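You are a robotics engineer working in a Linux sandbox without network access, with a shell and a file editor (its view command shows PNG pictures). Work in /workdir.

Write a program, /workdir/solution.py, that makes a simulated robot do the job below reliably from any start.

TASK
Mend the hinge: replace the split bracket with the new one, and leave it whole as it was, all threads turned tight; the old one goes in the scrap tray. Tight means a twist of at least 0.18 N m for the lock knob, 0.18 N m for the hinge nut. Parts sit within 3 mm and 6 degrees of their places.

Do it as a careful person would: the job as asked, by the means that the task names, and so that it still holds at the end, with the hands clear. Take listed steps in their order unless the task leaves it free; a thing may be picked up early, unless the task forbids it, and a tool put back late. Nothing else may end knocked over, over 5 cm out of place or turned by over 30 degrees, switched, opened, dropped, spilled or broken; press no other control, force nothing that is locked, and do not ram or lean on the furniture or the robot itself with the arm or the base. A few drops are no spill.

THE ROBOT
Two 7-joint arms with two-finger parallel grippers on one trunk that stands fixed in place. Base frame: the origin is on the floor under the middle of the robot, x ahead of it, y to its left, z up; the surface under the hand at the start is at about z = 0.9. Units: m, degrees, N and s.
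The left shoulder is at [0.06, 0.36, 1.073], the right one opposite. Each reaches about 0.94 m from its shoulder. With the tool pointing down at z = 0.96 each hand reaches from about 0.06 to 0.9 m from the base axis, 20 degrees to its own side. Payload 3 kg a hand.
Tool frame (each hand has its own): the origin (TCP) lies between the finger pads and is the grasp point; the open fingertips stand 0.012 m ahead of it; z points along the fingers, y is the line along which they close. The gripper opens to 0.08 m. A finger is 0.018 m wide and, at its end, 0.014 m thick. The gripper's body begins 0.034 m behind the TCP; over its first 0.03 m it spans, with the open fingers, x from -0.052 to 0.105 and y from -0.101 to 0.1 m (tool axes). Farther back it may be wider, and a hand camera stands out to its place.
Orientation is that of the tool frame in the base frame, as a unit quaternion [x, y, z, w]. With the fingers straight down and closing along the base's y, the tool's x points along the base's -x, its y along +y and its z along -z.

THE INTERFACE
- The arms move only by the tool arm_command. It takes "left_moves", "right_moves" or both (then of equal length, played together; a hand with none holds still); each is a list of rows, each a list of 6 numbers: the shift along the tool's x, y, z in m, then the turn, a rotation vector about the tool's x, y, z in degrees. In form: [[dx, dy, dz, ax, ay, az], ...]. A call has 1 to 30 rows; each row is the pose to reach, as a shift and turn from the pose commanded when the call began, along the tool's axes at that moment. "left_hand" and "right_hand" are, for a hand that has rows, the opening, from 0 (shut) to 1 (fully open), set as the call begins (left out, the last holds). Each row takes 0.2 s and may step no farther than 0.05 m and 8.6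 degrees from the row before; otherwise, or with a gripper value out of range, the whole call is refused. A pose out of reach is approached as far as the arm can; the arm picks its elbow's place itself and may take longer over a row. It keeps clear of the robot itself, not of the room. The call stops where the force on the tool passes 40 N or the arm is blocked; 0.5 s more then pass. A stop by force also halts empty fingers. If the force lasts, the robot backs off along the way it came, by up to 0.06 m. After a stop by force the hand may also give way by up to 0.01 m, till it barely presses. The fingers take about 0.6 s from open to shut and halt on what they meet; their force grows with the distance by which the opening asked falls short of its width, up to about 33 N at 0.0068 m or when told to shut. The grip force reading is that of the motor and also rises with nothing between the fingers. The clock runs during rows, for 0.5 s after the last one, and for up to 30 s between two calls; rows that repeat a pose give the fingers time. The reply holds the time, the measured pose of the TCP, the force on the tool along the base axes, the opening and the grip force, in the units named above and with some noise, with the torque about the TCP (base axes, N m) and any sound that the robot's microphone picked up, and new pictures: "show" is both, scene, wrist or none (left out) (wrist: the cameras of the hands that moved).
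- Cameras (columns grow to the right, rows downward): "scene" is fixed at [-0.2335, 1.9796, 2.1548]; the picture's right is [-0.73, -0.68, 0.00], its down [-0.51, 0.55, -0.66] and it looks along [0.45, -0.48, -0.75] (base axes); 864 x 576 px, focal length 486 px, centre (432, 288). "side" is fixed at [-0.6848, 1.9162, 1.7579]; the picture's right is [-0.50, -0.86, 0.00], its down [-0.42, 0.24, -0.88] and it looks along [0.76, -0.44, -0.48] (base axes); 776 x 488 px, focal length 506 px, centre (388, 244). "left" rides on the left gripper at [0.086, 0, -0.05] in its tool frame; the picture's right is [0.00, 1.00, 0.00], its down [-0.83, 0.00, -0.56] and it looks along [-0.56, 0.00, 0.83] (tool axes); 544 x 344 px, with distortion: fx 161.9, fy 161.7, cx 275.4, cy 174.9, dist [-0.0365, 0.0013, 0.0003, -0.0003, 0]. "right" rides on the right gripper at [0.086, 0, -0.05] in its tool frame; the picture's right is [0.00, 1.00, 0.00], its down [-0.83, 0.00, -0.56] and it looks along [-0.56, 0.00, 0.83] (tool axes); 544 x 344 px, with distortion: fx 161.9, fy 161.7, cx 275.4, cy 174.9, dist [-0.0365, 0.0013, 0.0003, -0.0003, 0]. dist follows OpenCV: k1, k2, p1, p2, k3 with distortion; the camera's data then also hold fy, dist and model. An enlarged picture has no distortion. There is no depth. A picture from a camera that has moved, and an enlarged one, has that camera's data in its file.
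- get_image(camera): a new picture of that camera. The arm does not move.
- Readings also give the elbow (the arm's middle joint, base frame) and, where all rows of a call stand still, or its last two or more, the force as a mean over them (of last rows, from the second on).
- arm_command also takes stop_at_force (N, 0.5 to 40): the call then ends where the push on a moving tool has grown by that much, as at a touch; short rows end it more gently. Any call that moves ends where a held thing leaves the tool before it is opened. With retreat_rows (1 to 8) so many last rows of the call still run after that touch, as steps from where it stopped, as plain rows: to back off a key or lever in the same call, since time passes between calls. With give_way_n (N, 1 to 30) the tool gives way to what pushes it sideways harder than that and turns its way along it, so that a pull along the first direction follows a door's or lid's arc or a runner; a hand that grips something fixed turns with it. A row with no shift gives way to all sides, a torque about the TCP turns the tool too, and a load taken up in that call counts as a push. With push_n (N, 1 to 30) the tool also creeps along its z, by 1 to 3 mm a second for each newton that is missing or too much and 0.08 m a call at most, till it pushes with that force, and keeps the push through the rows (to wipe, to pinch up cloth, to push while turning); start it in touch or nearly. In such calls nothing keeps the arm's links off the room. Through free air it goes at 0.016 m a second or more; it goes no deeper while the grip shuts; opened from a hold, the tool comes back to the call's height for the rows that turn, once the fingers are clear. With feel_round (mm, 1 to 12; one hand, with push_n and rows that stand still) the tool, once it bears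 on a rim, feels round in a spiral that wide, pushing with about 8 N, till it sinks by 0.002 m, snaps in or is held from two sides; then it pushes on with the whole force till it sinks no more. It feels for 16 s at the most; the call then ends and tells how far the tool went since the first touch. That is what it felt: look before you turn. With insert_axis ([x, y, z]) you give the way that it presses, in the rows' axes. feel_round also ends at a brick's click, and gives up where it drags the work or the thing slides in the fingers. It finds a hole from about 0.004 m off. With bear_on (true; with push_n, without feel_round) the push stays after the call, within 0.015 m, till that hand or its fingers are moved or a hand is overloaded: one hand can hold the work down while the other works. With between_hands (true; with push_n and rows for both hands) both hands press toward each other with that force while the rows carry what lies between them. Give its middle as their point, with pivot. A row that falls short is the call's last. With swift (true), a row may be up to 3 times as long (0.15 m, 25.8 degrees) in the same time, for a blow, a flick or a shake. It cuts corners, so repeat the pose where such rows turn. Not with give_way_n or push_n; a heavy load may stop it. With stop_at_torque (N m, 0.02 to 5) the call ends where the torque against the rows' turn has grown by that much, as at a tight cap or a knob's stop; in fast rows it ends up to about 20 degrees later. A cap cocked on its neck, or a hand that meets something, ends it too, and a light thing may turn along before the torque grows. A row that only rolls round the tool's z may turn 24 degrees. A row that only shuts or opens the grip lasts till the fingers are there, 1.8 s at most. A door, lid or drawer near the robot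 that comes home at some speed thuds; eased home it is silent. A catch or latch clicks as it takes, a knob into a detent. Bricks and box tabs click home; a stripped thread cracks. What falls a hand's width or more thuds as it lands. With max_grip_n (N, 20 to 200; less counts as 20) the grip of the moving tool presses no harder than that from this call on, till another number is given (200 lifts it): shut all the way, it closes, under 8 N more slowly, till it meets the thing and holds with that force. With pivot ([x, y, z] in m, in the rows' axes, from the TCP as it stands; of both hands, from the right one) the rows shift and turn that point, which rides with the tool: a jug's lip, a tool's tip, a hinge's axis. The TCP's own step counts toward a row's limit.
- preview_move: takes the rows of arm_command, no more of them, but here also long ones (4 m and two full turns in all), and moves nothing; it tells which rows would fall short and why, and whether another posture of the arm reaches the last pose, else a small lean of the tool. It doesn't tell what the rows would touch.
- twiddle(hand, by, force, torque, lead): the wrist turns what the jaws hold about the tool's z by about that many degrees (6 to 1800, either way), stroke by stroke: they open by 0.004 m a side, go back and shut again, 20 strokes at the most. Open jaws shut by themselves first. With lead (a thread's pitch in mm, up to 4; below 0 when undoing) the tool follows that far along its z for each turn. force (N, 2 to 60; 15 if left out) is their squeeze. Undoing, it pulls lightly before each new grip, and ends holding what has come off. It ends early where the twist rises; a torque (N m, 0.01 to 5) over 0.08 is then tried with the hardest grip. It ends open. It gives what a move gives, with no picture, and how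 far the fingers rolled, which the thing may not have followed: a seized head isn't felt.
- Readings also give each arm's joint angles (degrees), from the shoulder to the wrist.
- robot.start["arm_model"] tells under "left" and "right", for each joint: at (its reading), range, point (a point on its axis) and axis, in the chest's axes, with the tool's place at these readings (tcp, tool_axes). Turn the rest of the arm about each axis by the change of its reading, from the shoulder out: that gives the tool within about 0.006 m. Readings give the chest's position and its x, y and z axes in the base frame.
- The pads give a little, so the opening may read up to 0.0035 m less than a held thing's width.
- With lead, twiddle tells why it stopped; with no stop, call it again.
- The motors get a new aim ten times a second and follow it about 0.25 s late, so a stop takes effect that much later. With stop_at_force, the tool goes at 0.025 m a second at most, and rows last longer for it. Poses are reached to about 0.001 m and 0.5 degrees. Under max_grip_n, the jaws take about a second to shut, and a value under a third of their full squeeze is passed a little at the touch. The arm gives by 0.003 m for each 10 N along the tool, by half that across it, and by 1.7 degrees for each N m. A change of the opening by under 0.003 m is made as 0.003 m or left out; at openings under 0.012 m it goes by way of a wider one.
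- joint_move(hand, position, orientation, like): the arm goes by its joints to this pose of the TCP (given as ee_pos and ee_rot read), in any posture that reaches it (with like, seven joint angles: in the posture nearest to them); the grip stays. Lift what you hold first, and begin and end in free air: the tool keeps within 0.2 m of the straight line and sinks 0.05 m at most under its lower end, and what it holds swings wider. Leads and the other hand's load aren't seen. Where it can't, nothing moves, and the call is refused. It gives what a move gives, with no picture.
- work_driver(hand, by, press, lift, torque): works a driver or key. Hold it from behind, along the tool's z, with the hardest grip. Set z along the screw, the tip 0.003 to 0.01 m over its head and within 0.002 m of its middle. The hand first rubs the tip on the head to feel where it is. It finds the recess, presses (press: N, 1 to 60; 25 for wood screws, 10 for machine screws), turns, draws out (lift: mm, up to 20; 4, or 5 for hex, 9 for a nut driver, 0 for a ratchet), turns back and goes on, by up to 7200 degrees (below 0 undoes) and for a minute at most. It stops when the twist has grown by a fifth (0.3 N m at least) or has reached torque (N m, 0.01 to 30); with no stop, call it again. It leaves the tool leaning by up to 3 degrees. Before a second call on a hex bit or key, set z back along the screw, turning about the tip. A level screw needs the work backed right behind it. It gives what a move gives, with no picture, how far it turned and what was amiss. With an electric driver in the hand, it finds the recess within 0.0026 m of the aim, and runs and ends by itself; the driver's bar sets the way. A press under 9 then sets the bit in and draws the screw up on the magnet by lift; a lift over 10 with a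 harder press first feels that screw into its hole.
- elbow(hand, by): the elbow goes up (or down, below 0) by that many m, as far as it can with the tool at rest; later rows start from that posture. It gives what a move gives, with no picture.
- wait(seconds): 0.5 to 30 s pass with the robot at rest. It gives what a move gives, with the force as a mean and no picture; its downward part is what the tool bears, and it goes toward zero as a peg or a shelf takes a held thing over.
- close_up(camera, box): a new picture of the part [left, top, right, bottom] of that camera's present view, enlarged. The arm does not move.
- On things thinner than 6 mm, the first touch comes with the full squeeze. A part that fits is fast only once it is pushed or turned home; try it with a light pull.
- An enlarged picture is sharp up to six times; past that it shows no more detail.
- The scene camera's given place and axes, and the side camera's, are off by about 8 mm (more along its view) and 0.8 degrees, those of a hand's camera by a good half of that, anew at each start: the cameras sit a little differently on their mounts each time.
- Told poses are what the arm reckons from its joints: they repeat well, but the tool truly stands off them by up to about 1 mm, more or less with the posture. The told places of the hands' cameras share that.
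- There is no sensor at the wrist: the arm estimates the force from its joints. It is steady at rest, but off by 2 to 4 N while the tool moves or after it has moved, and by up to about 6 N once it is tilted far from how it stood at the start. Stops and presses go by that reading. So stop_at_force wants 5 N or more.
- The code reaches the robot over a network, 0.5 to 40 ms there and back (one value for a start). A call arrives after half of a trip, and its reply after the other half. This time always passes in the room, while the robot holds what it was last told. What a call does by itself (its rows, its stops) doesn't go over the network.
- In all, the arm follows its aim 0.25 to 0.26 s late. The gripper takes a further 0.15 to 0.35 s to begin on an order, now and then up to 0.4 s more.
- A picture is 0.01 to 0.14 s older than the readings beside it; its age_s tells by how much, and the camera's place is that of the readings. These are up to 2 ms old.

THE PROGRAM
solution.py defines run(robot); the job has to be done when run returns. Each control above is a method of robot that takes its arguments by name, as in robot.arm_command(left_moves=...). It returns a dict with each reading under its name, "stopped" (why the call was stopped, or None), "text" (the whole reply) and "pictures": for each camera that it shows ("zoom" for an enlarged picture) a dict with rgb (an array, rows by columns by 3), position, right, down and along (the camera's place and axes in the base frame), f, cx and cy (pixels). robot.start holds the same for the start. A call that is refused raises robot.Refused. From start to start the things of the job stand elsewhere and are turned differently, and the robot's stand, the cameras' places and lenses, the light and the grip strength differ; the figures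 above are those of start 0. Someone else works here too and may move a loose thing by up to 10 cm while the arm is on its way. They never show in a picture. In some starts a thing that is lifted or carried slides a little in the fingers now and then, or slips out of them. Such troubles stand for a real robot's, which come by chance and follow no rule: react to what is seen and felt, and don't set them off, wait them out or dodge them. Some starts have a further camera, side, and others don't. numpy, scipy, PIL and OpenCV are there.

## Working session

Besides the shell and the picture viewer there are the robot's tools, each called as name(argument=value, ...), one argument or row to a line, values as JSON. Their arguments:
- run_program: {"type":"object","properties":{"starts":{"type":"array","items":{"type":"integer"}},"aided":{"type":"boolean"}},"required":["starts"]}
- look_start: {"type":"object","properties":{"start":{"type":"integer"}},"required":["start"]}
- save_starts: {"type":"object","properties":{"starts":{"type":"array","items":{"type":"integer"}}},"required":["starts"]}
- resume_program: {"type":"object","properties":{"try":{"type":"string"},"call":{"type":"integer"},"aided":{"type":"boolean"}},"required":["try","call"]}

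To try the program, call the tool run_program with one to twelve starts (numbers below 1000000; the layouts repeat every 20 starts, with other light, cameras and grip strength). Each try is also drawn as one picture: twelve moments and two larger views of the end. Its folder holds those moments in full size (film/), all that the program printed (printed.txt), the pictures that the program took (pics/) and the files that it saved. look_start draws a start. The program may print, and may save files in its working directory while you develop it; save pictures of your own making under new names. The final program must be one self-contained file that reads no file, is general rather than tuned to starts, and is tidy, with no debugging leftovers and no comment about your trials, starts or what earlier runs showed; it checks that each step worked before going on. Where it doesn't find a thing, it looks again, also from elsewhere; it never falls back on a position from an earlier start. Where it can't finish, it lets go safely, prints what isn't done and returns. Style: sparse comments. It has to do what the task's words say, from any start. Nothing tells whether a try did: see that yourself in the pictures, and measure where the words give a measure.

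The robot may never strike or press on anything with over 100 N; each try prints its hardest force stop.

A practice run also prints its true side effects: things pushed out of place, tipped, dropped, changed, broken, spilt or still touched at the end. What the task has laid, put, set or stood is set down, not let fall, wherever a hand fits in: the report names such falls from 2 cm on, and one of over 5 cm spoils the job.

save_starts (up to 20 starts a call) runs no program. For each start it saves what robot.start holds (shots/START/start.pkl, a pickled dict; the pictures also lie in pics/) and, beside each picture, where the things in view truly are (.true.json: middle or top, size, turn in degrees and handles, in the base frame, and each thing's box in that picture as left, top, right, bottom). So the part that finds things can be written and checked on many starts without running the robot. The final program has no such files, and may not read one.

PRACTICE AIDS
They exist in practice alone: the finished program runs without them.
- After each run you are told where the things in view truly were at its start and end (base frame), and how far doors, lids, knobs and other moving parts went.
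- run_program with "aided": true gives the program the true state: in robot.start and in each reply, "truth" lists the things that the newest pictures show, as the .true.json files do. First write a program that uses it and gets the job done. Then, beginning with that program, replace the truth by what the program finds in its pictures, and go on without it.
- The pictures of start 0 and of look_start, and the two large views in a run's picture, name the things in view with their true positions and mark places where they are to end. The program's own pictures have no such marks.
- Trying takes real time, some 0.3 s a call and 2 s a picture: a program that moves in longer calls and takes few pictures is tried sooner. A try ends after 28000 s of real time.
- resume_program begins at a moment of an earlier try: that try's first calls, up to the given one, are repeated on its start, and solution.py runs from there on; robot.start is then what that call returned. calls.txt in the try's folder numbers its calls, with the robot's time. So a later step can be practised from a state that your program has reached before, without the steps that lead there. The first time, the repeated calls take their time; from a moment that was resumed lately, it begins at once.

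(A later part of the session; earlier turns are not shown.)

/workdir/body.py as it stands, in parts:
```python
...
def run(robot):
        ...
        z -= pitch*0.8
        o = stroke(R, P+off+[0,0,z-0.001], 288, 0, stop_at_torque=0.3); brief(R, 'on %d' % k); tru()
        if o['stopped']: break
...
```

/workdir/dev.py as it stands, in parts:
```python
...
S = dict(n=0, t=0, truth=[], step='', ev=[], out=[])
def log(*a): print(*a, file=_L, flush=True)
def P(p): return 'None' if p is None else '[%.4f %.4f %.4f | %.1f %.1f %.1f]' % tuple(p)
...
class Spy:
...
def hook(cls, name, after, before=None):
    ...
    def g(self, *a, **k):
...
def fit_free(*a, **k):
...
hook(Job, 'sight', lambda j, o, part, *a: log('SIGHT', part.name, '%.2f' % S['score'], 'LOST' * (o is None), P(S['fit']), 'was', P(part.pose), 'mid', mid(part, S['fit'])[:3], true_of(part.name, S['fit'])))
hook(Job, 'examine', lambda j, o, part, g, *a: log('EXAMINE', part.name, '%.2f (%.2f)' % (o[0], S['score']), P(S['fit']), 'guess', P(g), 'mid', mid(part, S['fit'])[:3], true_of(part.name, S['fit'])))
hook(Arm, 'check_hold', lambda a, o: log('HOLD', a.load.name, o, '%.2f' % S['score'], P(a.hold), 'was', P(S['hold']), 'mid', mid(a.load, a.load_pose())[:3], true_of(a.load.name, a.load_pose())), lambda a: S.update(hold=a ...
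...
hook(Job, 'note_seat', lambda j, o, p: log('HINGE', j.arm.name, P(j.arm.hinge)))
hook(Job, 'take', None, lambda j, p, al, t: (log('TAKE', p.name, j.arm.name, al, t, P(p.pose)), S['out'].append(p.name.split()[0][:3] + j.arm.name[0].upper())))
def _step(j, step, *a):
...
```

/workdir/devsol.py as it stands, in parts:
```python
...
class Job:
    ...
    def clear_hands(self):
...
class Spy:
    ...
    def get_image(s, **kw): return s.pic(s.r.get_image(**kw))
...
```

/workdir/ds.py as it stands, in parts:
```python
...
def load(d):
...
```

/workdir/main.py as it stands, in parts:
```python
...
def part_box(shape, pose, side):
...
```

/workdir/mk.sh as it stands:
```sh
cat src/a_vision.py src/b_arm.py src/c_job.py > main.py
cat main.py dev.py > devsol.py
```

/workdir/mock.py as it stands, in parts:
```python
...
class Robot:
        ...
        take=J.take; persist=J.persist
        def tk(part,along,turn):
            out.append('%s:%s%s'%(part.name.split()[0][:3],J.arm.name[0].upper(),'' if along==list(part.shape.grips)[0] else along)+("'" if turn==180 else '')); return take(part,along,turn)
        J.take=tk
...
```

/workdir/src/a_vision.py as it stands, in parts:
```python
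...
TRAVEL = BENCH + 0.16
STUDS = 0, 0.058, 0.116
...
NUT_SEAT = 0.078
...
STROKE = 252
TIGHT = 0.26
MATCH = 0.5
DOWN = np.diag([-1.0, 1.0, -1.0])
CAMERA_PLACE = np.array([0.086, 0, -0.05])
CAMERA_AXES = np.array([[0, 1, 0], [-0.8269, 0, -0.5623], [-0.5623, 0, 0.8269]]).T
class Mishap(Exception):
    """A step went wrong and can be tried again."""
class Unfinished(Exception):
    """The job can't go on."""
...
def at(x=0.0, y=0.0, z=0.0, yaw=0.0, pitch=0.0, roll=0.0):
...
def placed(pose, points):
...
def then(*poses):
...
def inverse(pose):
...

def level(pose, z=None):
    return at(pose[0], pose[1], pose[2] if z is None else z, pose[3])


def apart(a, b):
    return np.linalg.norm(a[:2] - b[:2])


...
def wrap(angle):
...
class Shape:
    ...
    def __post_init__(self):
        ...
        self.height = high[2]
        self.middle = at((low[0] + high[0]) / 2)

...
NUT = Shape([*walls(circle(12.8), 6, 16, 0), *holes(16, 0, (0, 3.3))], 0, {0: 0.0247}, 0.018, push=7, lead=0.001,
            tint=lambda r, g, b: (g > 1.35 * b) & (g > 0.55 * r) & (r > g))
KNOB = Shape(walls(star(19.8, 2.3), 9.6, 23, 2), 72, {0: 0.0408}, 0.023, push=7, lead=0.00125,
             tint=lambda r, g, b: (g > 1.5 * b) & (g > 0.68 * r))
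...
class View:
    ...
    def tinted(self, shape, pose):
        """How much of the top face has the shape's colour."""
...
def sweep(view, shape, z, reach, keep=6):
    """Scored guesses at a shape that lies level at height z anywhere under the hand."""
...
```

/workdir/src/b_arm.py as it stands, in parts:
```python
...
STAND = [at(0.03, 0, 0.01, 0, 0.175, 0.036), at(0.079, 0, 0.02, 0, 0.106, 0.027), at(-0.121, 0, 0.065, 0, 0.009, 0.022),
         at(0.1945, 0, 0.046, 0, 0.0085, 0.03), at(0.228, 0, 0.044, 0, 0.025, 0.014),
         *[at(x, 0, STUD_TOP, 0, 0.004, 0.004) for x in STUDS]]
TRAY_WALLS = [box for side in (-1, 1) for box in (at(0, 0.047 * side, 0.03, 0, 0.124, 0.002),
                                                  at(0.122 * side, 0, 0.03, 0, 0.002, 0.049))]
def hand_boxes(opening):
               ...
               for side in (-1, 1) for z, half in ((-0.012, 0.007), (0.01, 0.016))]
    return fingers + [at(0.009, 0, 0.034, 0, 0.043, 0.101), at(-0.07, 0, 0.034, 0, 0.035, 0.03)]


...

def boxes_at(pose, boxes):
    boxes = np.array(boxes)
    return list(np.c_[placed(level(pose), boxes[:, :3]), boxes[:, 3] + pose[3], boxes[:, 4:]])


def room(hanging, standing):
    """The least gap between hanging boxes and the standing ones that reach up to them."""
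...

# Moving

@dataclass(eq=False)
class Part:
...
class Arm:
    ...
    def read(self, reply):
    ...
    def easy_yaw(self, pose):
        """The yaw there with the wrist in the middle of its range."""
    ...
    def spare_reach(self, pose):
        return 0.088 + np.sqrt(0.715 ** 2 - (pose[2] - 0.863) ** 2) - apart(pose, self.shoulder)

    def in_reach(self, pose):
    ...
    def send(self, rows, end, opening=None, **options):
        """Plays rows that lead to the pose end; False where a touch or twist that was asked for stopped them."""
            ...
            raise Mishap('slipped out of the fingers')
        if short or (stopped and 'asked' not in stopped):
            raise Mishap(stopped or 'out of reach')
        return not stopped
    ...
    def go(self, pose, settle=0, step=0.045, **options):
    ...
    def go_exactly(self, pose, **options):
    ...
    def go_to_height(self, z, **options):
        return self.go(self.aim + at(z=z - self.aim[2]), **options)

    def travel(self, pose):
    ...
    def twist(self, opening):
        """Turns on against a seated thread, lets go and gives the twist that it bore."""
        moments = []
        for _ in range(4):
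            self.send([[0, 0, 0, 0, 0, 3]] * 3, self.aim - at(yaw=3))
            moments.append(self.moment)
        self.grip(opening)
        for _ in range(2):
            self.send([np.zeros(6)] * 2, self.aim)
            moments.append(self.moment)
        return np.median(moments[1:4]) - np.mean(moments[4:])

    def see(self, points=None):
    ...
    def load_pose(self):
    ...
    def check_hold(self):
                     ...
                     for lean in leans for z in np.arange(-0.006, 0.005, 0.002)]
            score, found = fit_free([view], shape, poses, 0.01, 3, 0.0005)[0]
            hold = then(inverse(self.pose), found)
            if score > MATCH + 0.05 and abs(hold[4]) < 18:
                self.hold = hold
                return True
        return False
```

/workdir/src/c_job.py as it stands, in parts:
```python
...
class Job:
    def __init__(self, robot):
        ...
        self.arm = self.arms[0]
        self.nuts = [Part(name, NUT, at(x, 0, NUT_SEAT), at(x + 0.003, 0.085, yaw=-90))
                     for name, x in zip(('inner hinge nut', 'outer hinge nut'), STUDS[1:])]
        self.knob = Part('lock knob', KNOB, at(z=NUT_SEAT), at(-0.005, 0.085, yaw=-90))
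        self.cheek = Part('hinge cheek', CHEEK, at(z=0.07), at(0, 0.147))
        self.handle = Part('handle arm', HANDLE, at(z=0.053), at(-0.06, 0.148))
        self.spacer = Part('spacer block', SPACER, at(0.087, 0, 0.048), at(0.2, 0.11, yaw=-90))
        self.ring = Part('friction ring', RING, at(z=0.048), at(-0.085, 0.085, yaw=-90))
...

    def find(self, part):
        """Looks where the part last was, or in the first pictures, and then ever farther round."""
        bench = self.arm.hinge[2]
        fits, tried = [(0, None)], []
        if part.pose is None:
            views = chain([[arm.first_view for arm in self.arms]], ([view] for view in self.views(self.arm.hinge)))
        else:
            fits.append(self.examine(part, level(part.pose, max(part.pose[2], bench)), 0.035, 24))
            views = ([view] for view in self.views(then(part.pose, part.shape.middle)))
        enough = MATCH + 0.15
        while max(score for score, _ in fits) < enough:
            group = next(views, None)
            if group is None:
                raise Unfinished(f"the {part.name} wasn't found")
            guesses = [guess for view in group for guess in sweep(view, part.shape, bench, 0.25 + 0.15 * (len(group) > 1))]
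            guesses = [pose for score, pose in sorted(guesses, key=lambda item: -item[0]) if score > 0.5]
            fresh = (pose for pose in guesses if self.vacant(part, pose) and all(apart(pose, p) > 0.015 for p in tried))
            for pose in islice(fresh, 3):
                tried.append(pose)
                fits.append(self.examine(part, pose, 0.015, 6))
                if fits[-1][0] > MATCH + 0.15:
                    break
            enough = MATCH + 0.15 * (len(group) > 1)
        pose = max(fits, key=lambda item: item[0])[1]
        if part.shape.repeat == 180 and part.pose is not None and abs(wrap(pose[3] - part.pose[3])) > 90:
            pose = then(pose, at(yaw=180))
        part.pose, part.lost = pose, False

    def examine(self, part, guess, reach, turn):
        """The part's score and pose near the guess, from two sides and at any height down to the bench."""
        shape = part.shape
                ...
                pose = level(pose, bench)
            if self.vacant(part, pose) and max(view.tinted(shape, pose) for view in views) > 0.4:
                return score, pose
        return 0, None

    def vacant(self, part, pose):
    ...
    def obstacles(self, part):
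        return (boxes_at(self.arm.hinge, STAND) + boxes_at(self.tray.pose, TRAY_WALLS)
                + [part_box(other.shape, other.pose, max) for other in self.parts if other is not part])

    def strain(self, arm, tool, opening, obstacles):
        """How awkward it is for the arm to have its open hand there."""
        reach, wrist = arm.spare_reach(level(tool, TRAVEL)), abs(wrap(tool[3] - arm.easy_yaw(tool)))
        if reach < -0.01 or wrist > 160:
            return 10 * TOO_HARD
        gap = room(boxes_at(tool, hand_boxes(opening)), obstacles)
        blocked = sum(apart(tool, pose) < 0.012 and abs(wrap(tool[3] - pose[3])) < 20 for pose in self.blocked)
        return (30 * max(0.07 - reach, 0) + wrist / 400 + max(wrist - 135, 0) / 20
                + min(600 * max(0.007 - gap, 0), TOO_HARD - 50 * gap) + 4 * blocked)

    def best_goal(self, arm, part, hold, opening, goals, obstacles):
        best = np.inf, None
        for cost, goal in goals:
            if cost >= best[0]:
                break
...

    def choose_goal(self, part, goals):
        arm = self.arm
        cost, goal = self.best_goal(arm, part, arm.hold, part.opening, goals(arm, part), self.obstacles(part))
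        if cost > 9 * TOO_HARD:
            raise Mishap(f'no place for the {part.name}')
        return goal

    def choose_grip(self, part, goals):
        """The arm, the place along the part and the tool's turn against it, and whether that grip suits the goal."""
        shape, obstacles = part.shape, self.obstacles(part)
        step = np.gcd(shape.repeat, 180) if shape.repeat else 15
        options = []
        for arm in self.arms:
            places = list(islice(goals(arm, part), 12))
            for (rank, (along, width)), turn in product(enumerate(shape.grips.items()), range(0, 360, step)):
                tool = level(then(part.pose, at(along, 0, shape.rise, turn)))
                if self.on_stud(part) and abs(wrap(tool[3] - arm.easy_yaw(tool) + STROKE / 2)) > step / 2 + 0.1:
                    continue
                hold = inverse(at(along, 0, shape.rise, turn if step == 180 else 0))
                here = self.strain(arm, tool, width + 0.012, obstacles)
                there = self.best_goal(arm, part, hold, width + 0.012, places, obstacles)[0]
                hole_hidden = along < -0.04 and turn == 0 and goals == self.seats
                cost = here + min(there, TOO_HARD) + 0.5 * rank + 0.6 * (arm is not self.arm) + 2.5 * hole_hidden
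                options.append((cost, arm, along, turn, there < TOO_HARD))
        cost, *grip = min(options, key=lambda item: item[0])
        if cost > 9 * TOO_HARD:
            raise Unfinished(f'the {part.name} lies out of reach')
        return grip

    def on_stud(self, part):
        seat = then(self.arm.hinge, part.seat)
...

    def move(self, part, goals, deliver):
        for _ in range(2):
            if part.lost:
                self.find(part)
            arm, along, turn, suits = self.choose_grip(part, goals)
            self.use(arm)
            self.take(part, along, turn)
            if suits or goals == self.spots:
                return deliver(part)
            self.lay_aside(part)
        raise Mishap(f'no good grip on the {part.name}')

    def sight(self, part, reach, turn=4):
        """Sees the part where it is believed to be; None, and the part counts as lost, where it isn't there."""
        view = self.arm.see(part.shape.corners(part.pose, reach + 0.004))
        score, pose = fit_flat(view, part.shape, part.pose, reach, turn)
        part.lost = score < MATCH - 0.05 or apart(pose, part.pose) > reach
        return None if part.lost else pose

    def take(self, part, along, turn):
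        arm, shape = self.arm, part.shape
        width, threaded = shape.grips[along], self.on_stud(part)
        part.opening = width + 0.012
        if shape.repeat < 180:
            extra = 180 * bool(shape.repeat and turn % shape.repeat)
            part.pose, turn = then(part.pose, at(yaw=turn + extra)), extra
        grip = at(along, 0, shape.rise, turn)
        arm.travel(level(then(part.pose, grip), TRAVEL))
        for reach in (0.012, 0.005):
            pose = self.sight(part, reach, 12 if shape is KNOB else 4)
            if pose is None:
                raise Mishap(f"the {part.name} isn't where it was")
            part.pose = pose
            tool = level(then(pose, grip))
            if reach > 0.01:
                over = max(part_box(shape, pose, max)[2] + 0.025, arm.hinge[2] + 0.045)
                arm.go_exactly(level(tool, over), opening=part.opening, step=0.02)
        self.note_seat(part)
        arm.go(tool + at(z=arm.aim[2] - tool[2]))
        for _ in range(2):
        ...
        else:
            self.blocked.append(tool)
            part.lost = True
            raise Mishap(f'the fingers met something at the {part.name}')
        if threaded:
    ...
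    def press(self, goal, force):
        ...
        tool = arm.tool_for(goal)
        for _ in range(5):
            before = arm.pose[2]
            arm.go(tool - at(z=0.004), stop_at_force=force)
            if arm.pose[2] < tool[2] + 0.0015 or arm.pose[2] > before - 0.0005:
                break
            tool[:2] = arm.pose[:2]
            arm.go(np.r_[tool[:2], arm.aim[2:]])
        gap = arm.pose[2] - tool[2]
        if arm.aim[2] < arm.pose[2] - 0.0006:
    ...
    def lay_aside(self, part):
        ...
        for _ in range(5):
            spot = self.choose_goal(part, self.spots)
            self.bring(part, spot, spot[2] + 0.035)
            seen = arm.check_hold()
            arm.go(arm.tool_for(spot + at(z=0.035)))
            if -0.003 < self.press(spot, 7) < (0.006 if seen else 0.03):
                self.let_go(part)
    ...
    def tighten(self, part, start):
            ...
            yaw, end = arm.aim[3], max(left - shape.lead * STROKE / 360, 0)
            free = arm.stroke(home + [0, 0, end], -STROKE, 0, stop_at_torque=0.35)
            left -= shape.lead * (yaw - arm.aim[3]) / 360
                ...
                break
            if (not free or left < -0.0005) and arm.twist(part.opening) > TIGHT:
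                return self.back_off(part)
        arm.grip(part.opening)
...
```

```bash
cd /workdir && python3 - <<'E'
import re
def sub(f,a,b):
    s=open(f).read(); assert s.count(a)==1,(f,a,s.count(a)); open(f,'w').write(s.replace(a,b))
A,B,C='src/a_vision.py','src/b_arm.py','src/c_job.py'
sub(A,"self.middle = at((low[0] + high[0]) / 2)","self.middle = at((low[0] + high[0]) / 2 * (self.repeat == 360))")
sub(A,"TIGHT = 0.26","TIGHT = 0.18")
sub(A,"MATCH = 0.5\n","MATCH = 0.5\nTILTS = 0, -20, 30, 45\n")
# hand model
sub(B,"""    return fingers + [at(0.009, 0, 0.034, 0, 0.043, 0.101), at(-0.07, 0, 0.034, 0, 0.035, 0.03)]
""","""    return fingers + [at(x, 0, 0.034, 0, 0.005, 0.101 if x > -0.035 else 0.03) for x in np.linspace(-0.1, 0.047, 16)]
""")
sub(B,"""    boxes = np.array(boxes)
    return list(np.c_[placed(level(pose), boxes[:, :3]), boxes[:, 3] + pose[3], boxes[:, 4:]])
""","""    boxes = np.array(boxes)
    centres = placed(pose, boxes[:, :3]) - np.outer(boxes[:, 4], [0, 0, abs(np.sin(np.radians(pose[4])))])
    return list(np.c_[centres, boxes[:, 3] + pose[3], boxes[:, 4:]])
""")
sub(B,"""        return 0.088 + np.sqrt(0.715 ** 2 - (pose[2] - 0.863) ** 2) - apart(pose, self.shoulder)
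""","""        wrist = then(pose, at(z=0.21))
        return 0.088 + np.sqrt(0.715 ** 2 - (wrist[2] - 1.073) ** 2) - apart(wrist, self.shoulder)
""")
sub(B,"""        if short or (stopped and 'asked' not in stopped):
""","""        touched = 'stop_at_force' in options and 'limit' in stopped
        if short or (stopped and 'asked' not in stopped and not touched):
""")
sub(B,"""        for _ in range(4):
            self.send([[0, 0, 0, 0, 0, 3]] * 3, self.aim - at(yaw=3))
            moments.append(self.moment)
        self.grip(opening)
        for _ in range(2):
            self.send([np.zeros(6)] * 2, self.aim)
            moments.append(self.moment)
        return np.median(moments[1:4]) - np.mean(moments[4:])
""","""        for _ in range(5):
            self.send([[0, 0, 0, 0, 0, 6]], self.aim - at(yaw=6))
            moments.append(self.moment)
        for _ in range(3):
            self.grip(opening)
            moments.append(self.moment)
        return np.mean(moments[:5]) - np.mean(moments[5:])
""")
sub(B,"fit_free([view], shape, poses, 0.01, 3, 0.0005)[0]","fit_free([view], shape, poses, 0.01, 36 if shape is KNOB else 3, 0.0005)[0]")
sub(B,"""            hold = then(inverse(self.pose), found)
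            if score > MATCH + 0.05 and abs(hold[4]) < 18:
                self.hold = hold
                return True
""","""            if score > MATCH + 0.05:
                self.hold = then(inverse(self.pose), found)
                return True
""")
sub(B,"""def level(pose""" if 0 else "# Moving\n","# Moving\n")
sub(A,"""def apart(a, b):""","""def raised(pose, z):
    return pose + at(z=z - pose[2])


def apart(a, b):""")
sub(B,"return self.go(self.aim + at(z=z - self.aim[2]), **options)","return self.go(raised(self.aim, z), **options)")
# job
sub(C,"""        self.nuts = [Part(name, NUT, at(x, 0, NUT_SEAT), at(x + 0.003, 0.085, yaw=-90))
                     for name, x in zip(('inner hinge nut', 'outer hinge nut'), STUDS[1:])]
        self.knob = Part('lock knob', KNOB, at(z=NUT_SEAT), at(-0.005, 0.085, yaw=-90))
""","""        self.nuts = [Part('inner hinge nut', NUT, at(STUDS[1], 0, NUT_SEAT), at(0.225, 0.125, yaw=-90)),
                     Part('outer hinge nut', NUT, at(STUDS[2], 0, NUT_SEAT), at(0.225, 0.085, yaw=-90))]
        self.knob = Part('lock knob', KNOB, at(z=NUT_SEAT), at(0.29, 0.105, yaw=-90))
""")
sub(C,"at(0.2, 0.11, yaw=-90))","at(0.172, 0.115, yaw=-90))")
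s=open(C).read()
a=s.index("    def find(self, part):"); b=s.index("    def examine(")
s=s[:a]+'''    def find(self, part):
        pose = next((pose for pose in (self.examine(part, *guess) for guess in self.guesses(part)) if pose is not None),
                    None)
        if pose is None:
            raise Unfinished(f"the {part.name} wasn't found")
        if part.shape.repeat == 180 and part.pose is not None and abs(wrap(pose[3] - part.pose[3])) > 90:
            pose = then(pose, at(yaw=180))
        part.pose, part.lost = pose, False

    def guesses(self, part):
        """Where to look, how far round and turned: where the part last was, or in the first pictures, then afresh."""
        bench, pool, tried = self.arm.hinge[2], [], []
        if part.pose is None:
            views = chain([arm.first_view for arm in self.arms], self.views(self.arm.hinge))
        else:
            yield level(part.pose, max(part.pose[2], bench)), 0.035, 24
            views = self.views(then(part.pose, part.shape.middle))
        for view in views:
            pool += sweep(view, part.shape, bench, 0.4 if part.pose is None else 0.25)
            if view is self.arms[0].first_view:
                continue
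            fresh = (pose for score, pose in sorted(pool, key=lambda item: -item[0])
                     if score > MATCH and self.vacant(part, pose) and all(apart(pose, p) > 0.015 for p in tried))
            for pose in islice(fresh, 2):
                tried.append(pose)
                yield pose, 0.015, 6

'''+s[b:]
open(C,'w').write(s)
sub(C,'''"""The part's score and pose near the guess, from two sides and at any height down to the bench."""''','''"""The part's pose near the guess, from two sides and at any height down to the bench; None if it's not there."""''')
sub(C,"""            if self.vacant(part, pose) and max(view.tinted(shape, pose) for view in views) > 0.4:
                return score, pose
        return 0, None
""","""            if score > MATCH + 0.15 and self.vacant(part, pose) and max(view.tinted(shape, pose) for view in views) > 0.4:
                return pose
        return None
""")
sub(C,"""        return (boxes_at(self.arm.hinge, STAND) + boxes_at(self.tray.pose, TRAY_WALLS)
""","""        return (boxes_at(self.arm.hinge, STAND) + boxes_at(level(self.tray.pose), TRAY_WALLS)
""")
s=open(C).read()
a=s.index("    def strain("); b=s.index("    def best_goal(")
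s=s[:a]+'''    def strain(self, arm, tool, opening, obstacles):
        """How awkward it is for the arm to have its hand there."""
        reach, wrist = arm.spare_reach(raised(tool, TRAVEL)), abs(wrap(tool[3] - arm.easy_yaw(tool)))
        if reach < -0.01 or wrist > 160:
            return np.inf
        hand = boxes_at(tool, hand_boxes(opening))
        gap = room(hand, obstacles)
        if gap < 0.001 or min(box[2] for box in hand) < arm.hinge[2] - 0.002:
            return np.inf
        blocked = sum(apart(tool, pose) < 0.012 and np.abs(wrap(tool - pose)[3:]).max() < 10 for pose in self.blocked)
        return (30 * max(0.07 - reach, 0) + wrist / 400 + max(wrist - 135, 0) / 20 + abs(tool[4]) / 15
                + 600 * max(0.007 - gap, 0) + 4 * blocked)

'''+s[b:]
a=s.index("    def choose_goal("); b=s.index("    def on_stud(")
s=s[:a]+'''    def choose_goal(self, part, goals):
        arm = self.arm
        _, goal = self.best_goal(arm, part, arm.hold, part.opening, goals(arm, part), self.obstacles(part))
        if goal is None:
            raise Mishap(f'no place for the {part.name}')
        return goal

    def choose_grip(self, part, goals):
        """The arm, the tool's pose on the part and whether that grip suits the goal; None if no hand fits there."""
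        shape, obstacles = part.shape, self.obstacles(part)
        step = np.gcd(shape.repeat, 180) if shape.repeat else 15
        tilts = TILTS if step < 180 and not self.on_stud(part) else (0,)
        best = np.inf, None
        for arm in self.arms:
            places = list(islice(goals(arm, part), 12))
            for tilt, (rank, (along, width)), turn in product(tilts, enumerate(shape.grips.items()), range(0, 360, step)):
                grip = at(along, 0, shape.rise, turn, tilt)
                tool = tool_on(part.pose, grip)
                if self.on_stud(part) and abs(wrap(tool[3] - arm.easy_yaw(tool) + STROKE / 2)) > step / 2 + 0.1:
                    continue
                here = self.strain(arm, tool, width + 0.012, obstacles)
                hole_hidden = along < -0.04 and turn == 0 and goals == self.seats
                cost = here + 0.5 * rank + 0.6 * (arm is not self.arm) + 2.5 * hole_hidden
                if here < TOO_HARD and cost < best[0]:
                    hold = inverse(grip - at(yaw=turn * (step < 180)))
                    there = self.best_goal(arm, part, hold, width + 0.012, places, obstacles)[0] + TOO_HARD * bool(tilt)
                    best = min(best, (cost + min(there, TOO_HARD), (arm, grip, there < TOO_HARD)), key=lambda item: item[0])
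        return best[1]

'''+s[b:]
a=s.index("    def move("); b=s.index("    def sight(")
s=s[:a]+'''    def move(self, part, goals, deliver):
        for _ in range(4):
            if part.lost:
                self.find(part)
            choice = self.choose_grip(part, goals)
            if choice is None:
                self.rake(part)
                continue
            arm, grip, suits = choice
            self.use(arm)
            self.take(part, grip)
            if suits or goals == self.spots:
                return deliver(part)
            self.lay_aside(part)
        raise Mishap(f'no good grip on the {part.name}')

    def rake(self, part):
        """Draws a part that no hand fits round away from the stand, with the shut fingertips on its top."""
        shape, obstacles, options = part.shape, self.obstacles(part), []
        for arm, along, turn, tilt in product(self.arms, shape.grips, (90, 270), TILTS):
            top = then(part.pose, at(along, 0, shape.height))
            tip = at(0.009 * -np.sign(tilt), 0, 0.012)
            tool = then(at(*top[:3], arm.hinge[3] + turn, tilt), tip)
            options.append((self.strain(arm, tool, 0, obstacles), arm, tool))
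        cost, arm, tool = min(options, key=lambda item: item[0])
        if cost > 2 * TOO_HARD:
            raise Unfinished(f'the {part.name} lies out of reach')
        across = then(inverse(arm.hinge), tool)[1]
        way = then(arm.hinge, at(y=np.sign(across) * max(0.135 - abs(across), 0.015))) - arm.hinge
        self.use(arm).travel(raised(tool, TRAVEL))
        part.lost = True
        arm.go(tool + at(z=0.025), opening=0, step=0.02)
        arm.go(tool - at(z=0.01), stop_at_force=8)
        if arm.go(raised(arm.aim, arm.pose[2] - 0.002) + way, stop_at_force=25):
            part.pose = part.pose + way
        arm.go_to_height(TRAVEL)
        arm.grip(0.05)

'''+s[b:]
open(C,'w').write(s)
sub(C,"""    def take(self, part, along, turn):
        arm, shape = self.arm, part.shape
        width, threaded = shape.grips[along], self.on_stud(part)
        part.opening = width + 0.012
        if shape.repeat < 180:
            extra = 180 * bool(shape.repeat and turn % shape.repeat)
            part.pose, turn = then(part.pose, at(yaw=turn + extra)), extra
        grip = at(along, 0, shape.rise, turn)
        arm.travel(level(then(part.pose, grip), TRAVEL))
""","""    def take(self, part, grip):
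        arm, shape = self.arm, part.shape
        width, threaded = shape.grips[grip[0]], self.on_stud(part)
        part.opening = width + 0.012
        if shape.repeat < 180:
            turn = at(yaw=grip[3] - grip[3] % shape.repeat if shape.repeat else grip[3])
            part.pose, grip = then(part.pose, turn), grip - turn
        arm.travel(raised(tool_on(part.pose, grip), TRAVEL))
""")
sub(C,"""            tool = level(then(pose, grip))
""","""            tool = tool_on(pose, grip)
""")
sub(C,"arm.go_exactly(level(tool, over), opening","arm.go_exactly(raised(tool, over), opening")
sub(C,"arm.go(tool + at(z=arm.aim[2] - tool[2]))","arm.go(raised(tool, arm.aim[2]))")
sub(C,"""            self.blocked.append(tool)
            part.lost = True
""","""            self.blocked.append(tool)
            part.lost = True
""")
sub(B,"""def boxes_at(""","""def tool_on(pose, grip):
    \"\"\"The tool for a grip on a part, leaning as the grip says and not as the part does.\"\"\"
    return level(then(pose, level(grip))) + at(pitch=grip[4])


def boxes_at(""")
sub(C,"""            spot = self.choose_goal(part, self.spots)
""","""            spot = self.choose_goal(part, self.spots)
            here, there = (then(inverse(arm.hinge), pose) for pose in (arm.load_pose(), spot))
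            if abs(here[1]) < 0.03 and part.shape.lead:
                self.bring(part, then(arm.hinge, at(here[0], there[1], 0, here[3])), self.clear_height(part))
""")
sub(C,"stop_at_torque=0.35)","stop_at_torque=0.3)")
sub(C,"""            if (not free or left < -0.0005) and arm.twist(part.opening) > TIGHT:
""","""            if left < (-0.0005 if free else 0.0025) and arm.twist(part.opening) > TIGHT + 0.03:
""")
sub('dev.py',"""hook(Job, 'take', None, lambda j, p, al, t: (log('TAKE', p.name, j.arm.name, al, t, P(p.pose)), S['out'].append(p.name.split()[0][:3] + j.arm.name[0].upper())))""","""hook(Job, 'take', None, lambda j, p, g: log('TAKE', p.name, j.arm.name, g[[0, 3, 4]].tolist(), P(p.pose)))
hook(Job, 'rake', None, lambda j, p: (log('RAKE', p.name, P(p.pose)), S['ev'].append('#%d rake' % S['n'])))""")
sub('dev.py',"""'%.2f (%.2f)' % (o[0], S['score'])""","""'%.2f%s' % (S['score'], '-' * (o is None))""")
sub('mock.py',"""        def tk(part,along,turn):
""","""        rake=J.rake; J.rake=lambda p:(r.ev.append('RAKE '+p.name),rake(p))
        def tk(part,grip):
            along,turn=grip[0],grip[3]
""")
sub('mock.py',"return take(part,along,turn)","return take(part,grip)")
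E
sh mk.sh; export OMP_NUM_THREADS=1 OPENBLAS_NUM_THREADS=1; (python3 mock.py 0 1 3 10 13 4 9 > t1.txt 2>&1 & python3 mock.py 0 17 5 16 0 7 6 > t2.txt 2>&1; wait); cut -c1-330 t1.txt t2.txt
```

```text
1 t 706 calls 389 pics 106 cpu 32 ok out:R inn:R loc:L hin:L' spa:L' han:L' fri:L spl:R new:L' fri:L spa:L' han:L' hin:L' loc:L inn:L out:L []
3 t 816 calls 485 pics 133 cpu 43 ok out:R inn:R loc:L hin:L' spa:L' han:L' fri:L' spl:R new:L new:L' new:L' new:L' new:L' new:L' fri:L spa:L' han:L' hin:L' loc:L inn:L out:L ['! no place for the new bracket', '! no place for the new bracket', '! no place for the new bracket', '! no place for the new bracket']
10 t 725 calls 405 pics 108 cpu 33 ok out:R inn:R loc:L hin:L' spa:L' han:L' fri:L' spl:R new:L0.09' fri:L spa:L' han:L' hin:L' loc:L inn:L out:L []
13 t 323 calls 169 pics 50 cpu 44 BAD ['nutA', 'nutB', 'knob', 'cheek', 'spacer', 'handle', 'new'] out:L inn:R loc:L hin:L' spa:R0.018 han:R [" hand isn't clear: no place for th", "t hand isn't clear: no place for t", ' no place for the handle arm. Not ', '! no place for the handle arm', '! no place for the handle arm', '! no pl
4 t 768 calls 460 pics 116 cpu 39 ok out:R inn:R loc:R hin:R spa:R han:R fri:R spl:R new:L' fri:L spa:L' han:L' hin:L' loc:L inn:L out:L []
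9 t 719 calls 403 pics 108 cpu 36 ok out:R inn:R loc:L hin:L' spa:L' han:L' fri:L spl:R new:L' fri:L spa:L' han:L' hin:L' loc:L inn:L out:L []
17 t 727 calls 401 pics 106 cpu 32 ok out:L inn:R loc:L hin:L' spa:R0.018 han:R fri:R spl:R new:L' fri:L spa:R0.018 han:L' hin:L' loc:L inn:L out:L []
5 t 1060 calls 602 pics 243 cpu 259 BAD ['nutA', 'nutB', 'knob', 'cheek', 'spacer', 'handle', 'ring', 'new'] out:R inn:R loc:R hin:R spa:R han:R fri:R spl:R [' no good grip on the new bracket. ', 'RAKE new bracket', 'RAKE new bracket', 'RAKE new bracket', 'RAKE new bracket', '! no good grip on the new bracket', 'RAKE new bracket
16 t 780 calls 452 pics 129 cpu 58 ok out:R inn:R loc:L hin:L' spa:L' han:L' fri:L spl:R new:L' fri:L spa:L' han:L' hin:L' loc:L inn:L out:L []
0 t 726 calls 411 pics 108 cpu 38 ok out:R inn:R loc:L hin:L' spa:L' han:L' fri:L spl:R new:L' fri:L spa:L' han:L' hin:L' loc:L inn:L out:L []
7 t 728 calls 408 pics 111 cpu 42 ok out:R inn:R loc:L hin:L' spa:L' han:L' fri:L' spl:R new:L0.09' fri:L spa:L' han:L' hin:L' loc:L inn:L out:L []
6 t 305 calls 160 pics 50 cpu 48 BAD ['nutA', 'nutB', 'knob', 'cheek', 'spacer', 'handle', 'new'] out:R inn:R loc:R hin:R spa:R han:R [" hand isn't clear: no place for th", "t hand isn't clear: no place for t", ' no place for the handle arm. Not ', '! no place for the handle arm', '! no place for the handle arm', '! no place for
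```

```bash
cd /workdir && cat > ed.py <<'E'
A,B,C='src/a_vision.py','src/b_arm.py','src/c_job.py'
def sub(f,a,b):
    s=open(f).read(); assert s.count(a)==1,(f,a[:60],s.count(a)); open(f,'w').write(s.replace(a,b))
def between(f,a,b,new):
    s=open(f).read(); i=s.index(a); j=s.index(b,i); open(f,'w').write(s[:i]+new+s[j:])
E
python3 - <<'E'
from ed import *
sub(C,"""        if gap < 0.001 or min(box[2] for box in hand) < arm.hinge[2] - 0.002:
            return np.inf
""","""        if min(box[2] for box in hand[4:]) < arm.hinge[2] + 0.002:
            return np.inf
""")
sub(C,"+ 600 * max(0.007 - gap, 0) + 4 * blocked)","+ 600 * max(0.007 - gap, 0) + TOO_HARD * (gap < 0.001) + 4 * blocked)")
sub(C,"if cost > 2 * TOO_HARD:","if cost > 1.5 * TOO_HARD:")
E
sh mk.sh; grep "TAKE new" runs/009_start5/log.txt; cat > t.py <<'E'
from mock import *
np.set_printoptions(precision=4,suppress=True,linewidth=200)
r=Robot(5); J=m.Job(r)
st=J.strain; on=[0]
def f(arm,tool,o,obs):
    c=st(arm,tool,o,obs)
    if on[0] and tool[2]<.94 and c<100: print(arm.name,tool[:4],'%.2f reach %.3f wrist %.0f gap %.4f'%(c,arm.spare_reach(level(tool,m.TRAVEL)),wrap(tool[3]-arm.easy_yaw(tool)),m.room(m.boxes_at(tool,m.hand_boxes(o)),obs)))
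    return c
J.strain=f
while 'fit the new' not in J.steps[0][0]:
    _,s,a=J.steps.pop(0); J.persist(s,*a)
on[0]=1; print(J.new.pose,J.arm.hinge); print(J.choose_grip(J.new,J.seats))
E
python3 t.py
```

```text
TAKE new bracket right 0.07 180 [0.6905 -0.0404 0.9002 | -97.3 0.0 0.0]
TAKE new bracket right 0.11 180 [0.6908 -0.0405 0.9002 | -97.3 0.0 0.0]
TAKE new bracket left 0.07 180 [0.6142 0.2166 0.9002 | 179.1 0.0 0.0]
[  0.6902  -0.0411   0.8995 -96.9781   0.       0.    ] [ 0.6049 -0.09    0.8995 89.9951  0.      0.    ]
right [ 0.6816 -0.1106  0.933  83.0219] 15.94 reach 0.106 wrist 16 gap -0.0062
right [ 0.6792 -0.1304  0.933  83.0219] 15.70 reach 0.115 wrist 18 gap -0.0058
right [ 0.6841 -0.0907  0.933  83.0219] 16.91 reach 0.096 wrist 15 gap -0.0078
right [ 0.6768 -0.1503  0.933  83.0219] 15.47 reach 0.124 wrist 19 gap -0.0054
left [  0.6816  -0.1106   0.933  -96.9781] 19.72 reach -0.004 wrist -15 gap -0.0087
left [  0.6841  -0.0907   0.933  -96.9781] 19.18 reach 0.006 wrist -16 gap -0.0083
None
```

```bash
cd /workdir && python3 - <<'E'
from ed import *
between(B,"def hand_boxes(","def part_box(",'''def hand_boxes(opening):
    """The fingers, then the camera's bracket, the palm and the bulge behind it in slices that can lean."""
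    fingers = [at(0, side * (opening / 2 + half), z, 0, 0.01, half)
               for side in (-1, 1) for z, half in ((-0.012, 0.007), (0.01, 0.016))]
    body = (-0.1, -0.04, 7, 0.034, 0.03), (-0.03, 0.03, 7, 0.034, 0.101), (0.04, 0.047, 2, 0.042, 0.05)
    return fingers + [at(x, 0, z, 0, 0.005, half) for *span, z, half in body for x in np.linspace(*span)]


''')
E
sh mk.sh; export OMP_NUM_THREADS=1 OPENBLAS_NUM_THREADS=1; (python3 mock.py 0 3 13 2 8 11 > t1.txt 2>&1 & python3 mock.py 0 5 6 12 14 15 > t2.txt 2>&1; wait); cut -c1-250 t1.txt t2.txt
```

```text
3 t 783 calls 455 pics 116 cpu 39 ok out:R inn:R loc:L hin:L' spa:L' han:L' fri:L' spl:R new:L new:L' fri:L spa:L' han:L' hin:L' loc:L inn:L out:L []
13 t 756 calls 435 pics 116 cpu 45 ok out:L inn:R loc:L hin:L' spa:L0.018' spa:L0.018' han:R fri:R spl:R new:L' fri:L spa:L0.018' han:L' hin:L' loc:L inn:L out:L ["! the spacer block isn't where it "]
2 t 724 calls 404 pics 107 cpu 37 ok out:R inn:R loc:L hin:L' spa:L' han:R fri:R spl:R new:L' fri:L spa:L' han:L' hin:L' loc:L inn:L out:L []
8 t 715 calls 398 pics 108 cpu 36 ok out:R inn:R loc:L hin:L' spa:L' han:L' fri:L' spl:R new:L' fri:L spa:L' han:L' hin:L' loc:L inn:L out:L []
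11 t 721 calls 404 pics 108 cpu 37 ok out:R inn:R loc:L hin:L' spa:L' han:L' fri:L' spl:R new:L' fri:L spa:L' han:L' hin:L' loc:L inn:L out:L []
5 t 801 calls 470 pics 120 cpu 45 ok out:R inn:R loc:R hin:R spa:R han:R fri:R spl:R new:R0.11' new:L' fri:L spa:L' han:L' hin:L' loc:L inn:L out:L []
6 t 748 calls 421 pics 111 cpu 39 ok out:R inn:R loc:R hin:R spa:R han:R fri:R spl:R new:L' fri:L spa:R han:L' hin:L' loc:L inn:L out:L []
12 t 713 calls 405 pics 108 cpu 36 ok out:L inn:L loc:L hin:L' spa:L' han:L' fri:L spl:R new:L' fri:L spa:L' han:L' hin:L' loc:L inn:L out:L []
14 t 712 calls 403 pics 108 cpu 36 ok out:L inn:L loc:L hin:L' spa:L' han:L' fri:L spl:R new:L' fri:L spa:L' han:L' hin:L' loc:L inn:L out:L []
15 t 740 calls 428 pics 111 cpu 38 ok out:R inn:R loc:R hin:R spa:R han:R fri:R spl:R new:L' fri:R spa:R han:R' hin:R loc:R inn:R out:R []
```

```bash
cd /workdir && cat > exp_drop.py <<'E'


# ---- practice only: let parts fall on purpose, to exercise the recovery ----
class Dropper(Spy):
    def __init__(s, r):
        Spy.__init__(s, r); s.J = None; s.done = set(); s.left = None
        s.rng = np.random.default_rng(int(1e4 * abs(sum(r.start['left_ee_pos']) + sum(r.start['right_ee_pos']))) + SEED)
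    def arm_command(s, **kw):
        n = 'left' if 'left_moves' in kw else 'right'
        arm = s.J and s.J.arm
        if not arm or not arm.load or S['step'] in s.done or not any(w in S['step'] for w in WHEN): return Spy.arm_command(s, **kw)
        if s.left is None: s.left = s.rng.uniform(0.02, 0.11)
        rows = np.array(kw[n + '_moves']); run = np.cumsum(np.linalg.norm(np.diff(np.vstack([np.zeros(6), rows]), axis=0)[:, :3], axis=1))
        if run[-1] < s.left:
            s.left -= run[-1]; return Spy.arm_command(s, **kw)
        i = int(np.searchsorted(run, s.left)); prev = rows[i - 1] if i else np.zeros(6); r0 = run[i - 1] if i else 0
        last = prev + (rows[i] - prev) * (s.left - r0) / (run[i] - r0)
        Spy.arm_command(s, **{n + '_moves': [*rows[:i].tolist(), last.tolist()]})
        Spy.arm_command(s, **{n + '_moves': [[0] * 6], n + '_hand': 0.9})
        o = Spy.arm_command(s, **{n + '_moves': [[0, 0, -0.001, 0, 0, 0]] * 6}); o = dict(o, stopped='the held thing left the tool')
        s.done.add(S['step']); s.left = None; arm.read(o)
        s.get_image(camera='scene'); t1 = S['truth']; s.get_image(camera=n); S['truth'] = S['truth'] + t1
        p = arm.load_pose(); q = then(inverse(arm.hinge), p)
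        nm = {'new bracket': 'bracket'}.get(arm.load.name, arm.load.name.replace('inner ', '').replace('outer ', ''))
        c = [t for t in S['truth'] if t['name'] == nm]
        if nm == 'hinge nut':
            other = [x for x in s.J.nuts if x is not arm.load][0]; c = [t for t in c if apart(np.array(t['centre']), other.pose) > 0.006]
        log('DROP', arm.load.name, 'at', np.round(q[:3] * 1000), '->', *([np.round(placed(inverse(arm.hinge), np.array(c[0]['centre'])) * 1000), 'yaw', c[0]['yaw'], 'tilt', c[0]['tilt']] if c else ['unseen']))
        return o
_guesses = Job.guesses
Job.guesses = lambda j, part: islice(_guesses(j, part), 30 if part.pose is None else GUESSES)
def run(robot):
    spy = Dropper(robot); J = spy.J = Job(spy); out = []
    while J.steps and not J.steps[0][0].startswith(STOP):
        name, step, a = J.steps[0]; S['ev'] = []
        try:
            J.persist(step, *a); res = 'ok%d' % len(S['ev'])
        except Unfinished as e:
            res = 'FAIL'; log('FAIL', e)
            if J.arm.load: J.arm.load = None; J.arm.grip(0.06)
        except Exception:
            res = 'CRASH'; log(traceback.format_exc())
        log('RESULT', name, res, S['ev']); J.steps.pop(0)
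        if res != 'ok0': out.append(name.split()[-1][:4] + ':' + res)
    J.clear_hands(); print('t %.0f' % S['t'], *out)
E
sh mk.sh; (cat devsol.py exp_drop.py; echo "SEED=0; WHEN=('take off','scrap'); STOP='fit'; GUESSES=4") > solution.py; cd /tmp/w && python3 - <<'E'
import sys; sys.path.insert(0,'/workdir')
import mock, solution
gi=mock.Robot.get_image; mock.Robot.get_image=lambda s,camera: gi(s,'left' if camera=='scene' else camera)
solution.run(mock.Robot(2))
E
grep -E "DROP|RESULT|Error" log.txt | cut -c1-150 | tail -8
```

```text
t 806 nut:FAIL nut:ok1 knob:FAIL chee:FAIL bloc:FAIL arm:ok1 ring:FAIL brac:FAIL
DROP hinge cheek at [ -6.   7. 128.] -> unseen
RESULT take off the hinge cheek FAIL ['#482 slipped out of fingers', '#493 rake']
DROP spacer block at [ 98.  14. 129.] -> unseen
RESULT take off the spacer block FAIL ['#507 slipped out of fingers']
DROP handle arm at [ -0.  -0. 141.] -> unseen
RESULT take off the handle arm ok1 ['#585 slipped out of fingers']
RESULT take off the friction ring FAIL ['#607 rake']
RESULT scrap the split bracket FAIL ['#612 rake']
```

```bash
cd /workdir && python3 - <<'E'
from ed import *
sub('exp_drop.py',"""res = 'FAIL'; log('FAIL', e)
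""","""res = 'FAIL'; log('FAIL', e)
            if a and a[0].lost: a[0].pose = level(a[0].pose, 0.89)
""")
E
(cat devsol.py exp_drop.py; echo "SEED=0; WHEN=('take off','scrap'); STOP='fit'; GUESSES=4") > solution.py; python3 -c "import ast;ast.parse(open('solution.py').read())"
```

```text
(no output)
```

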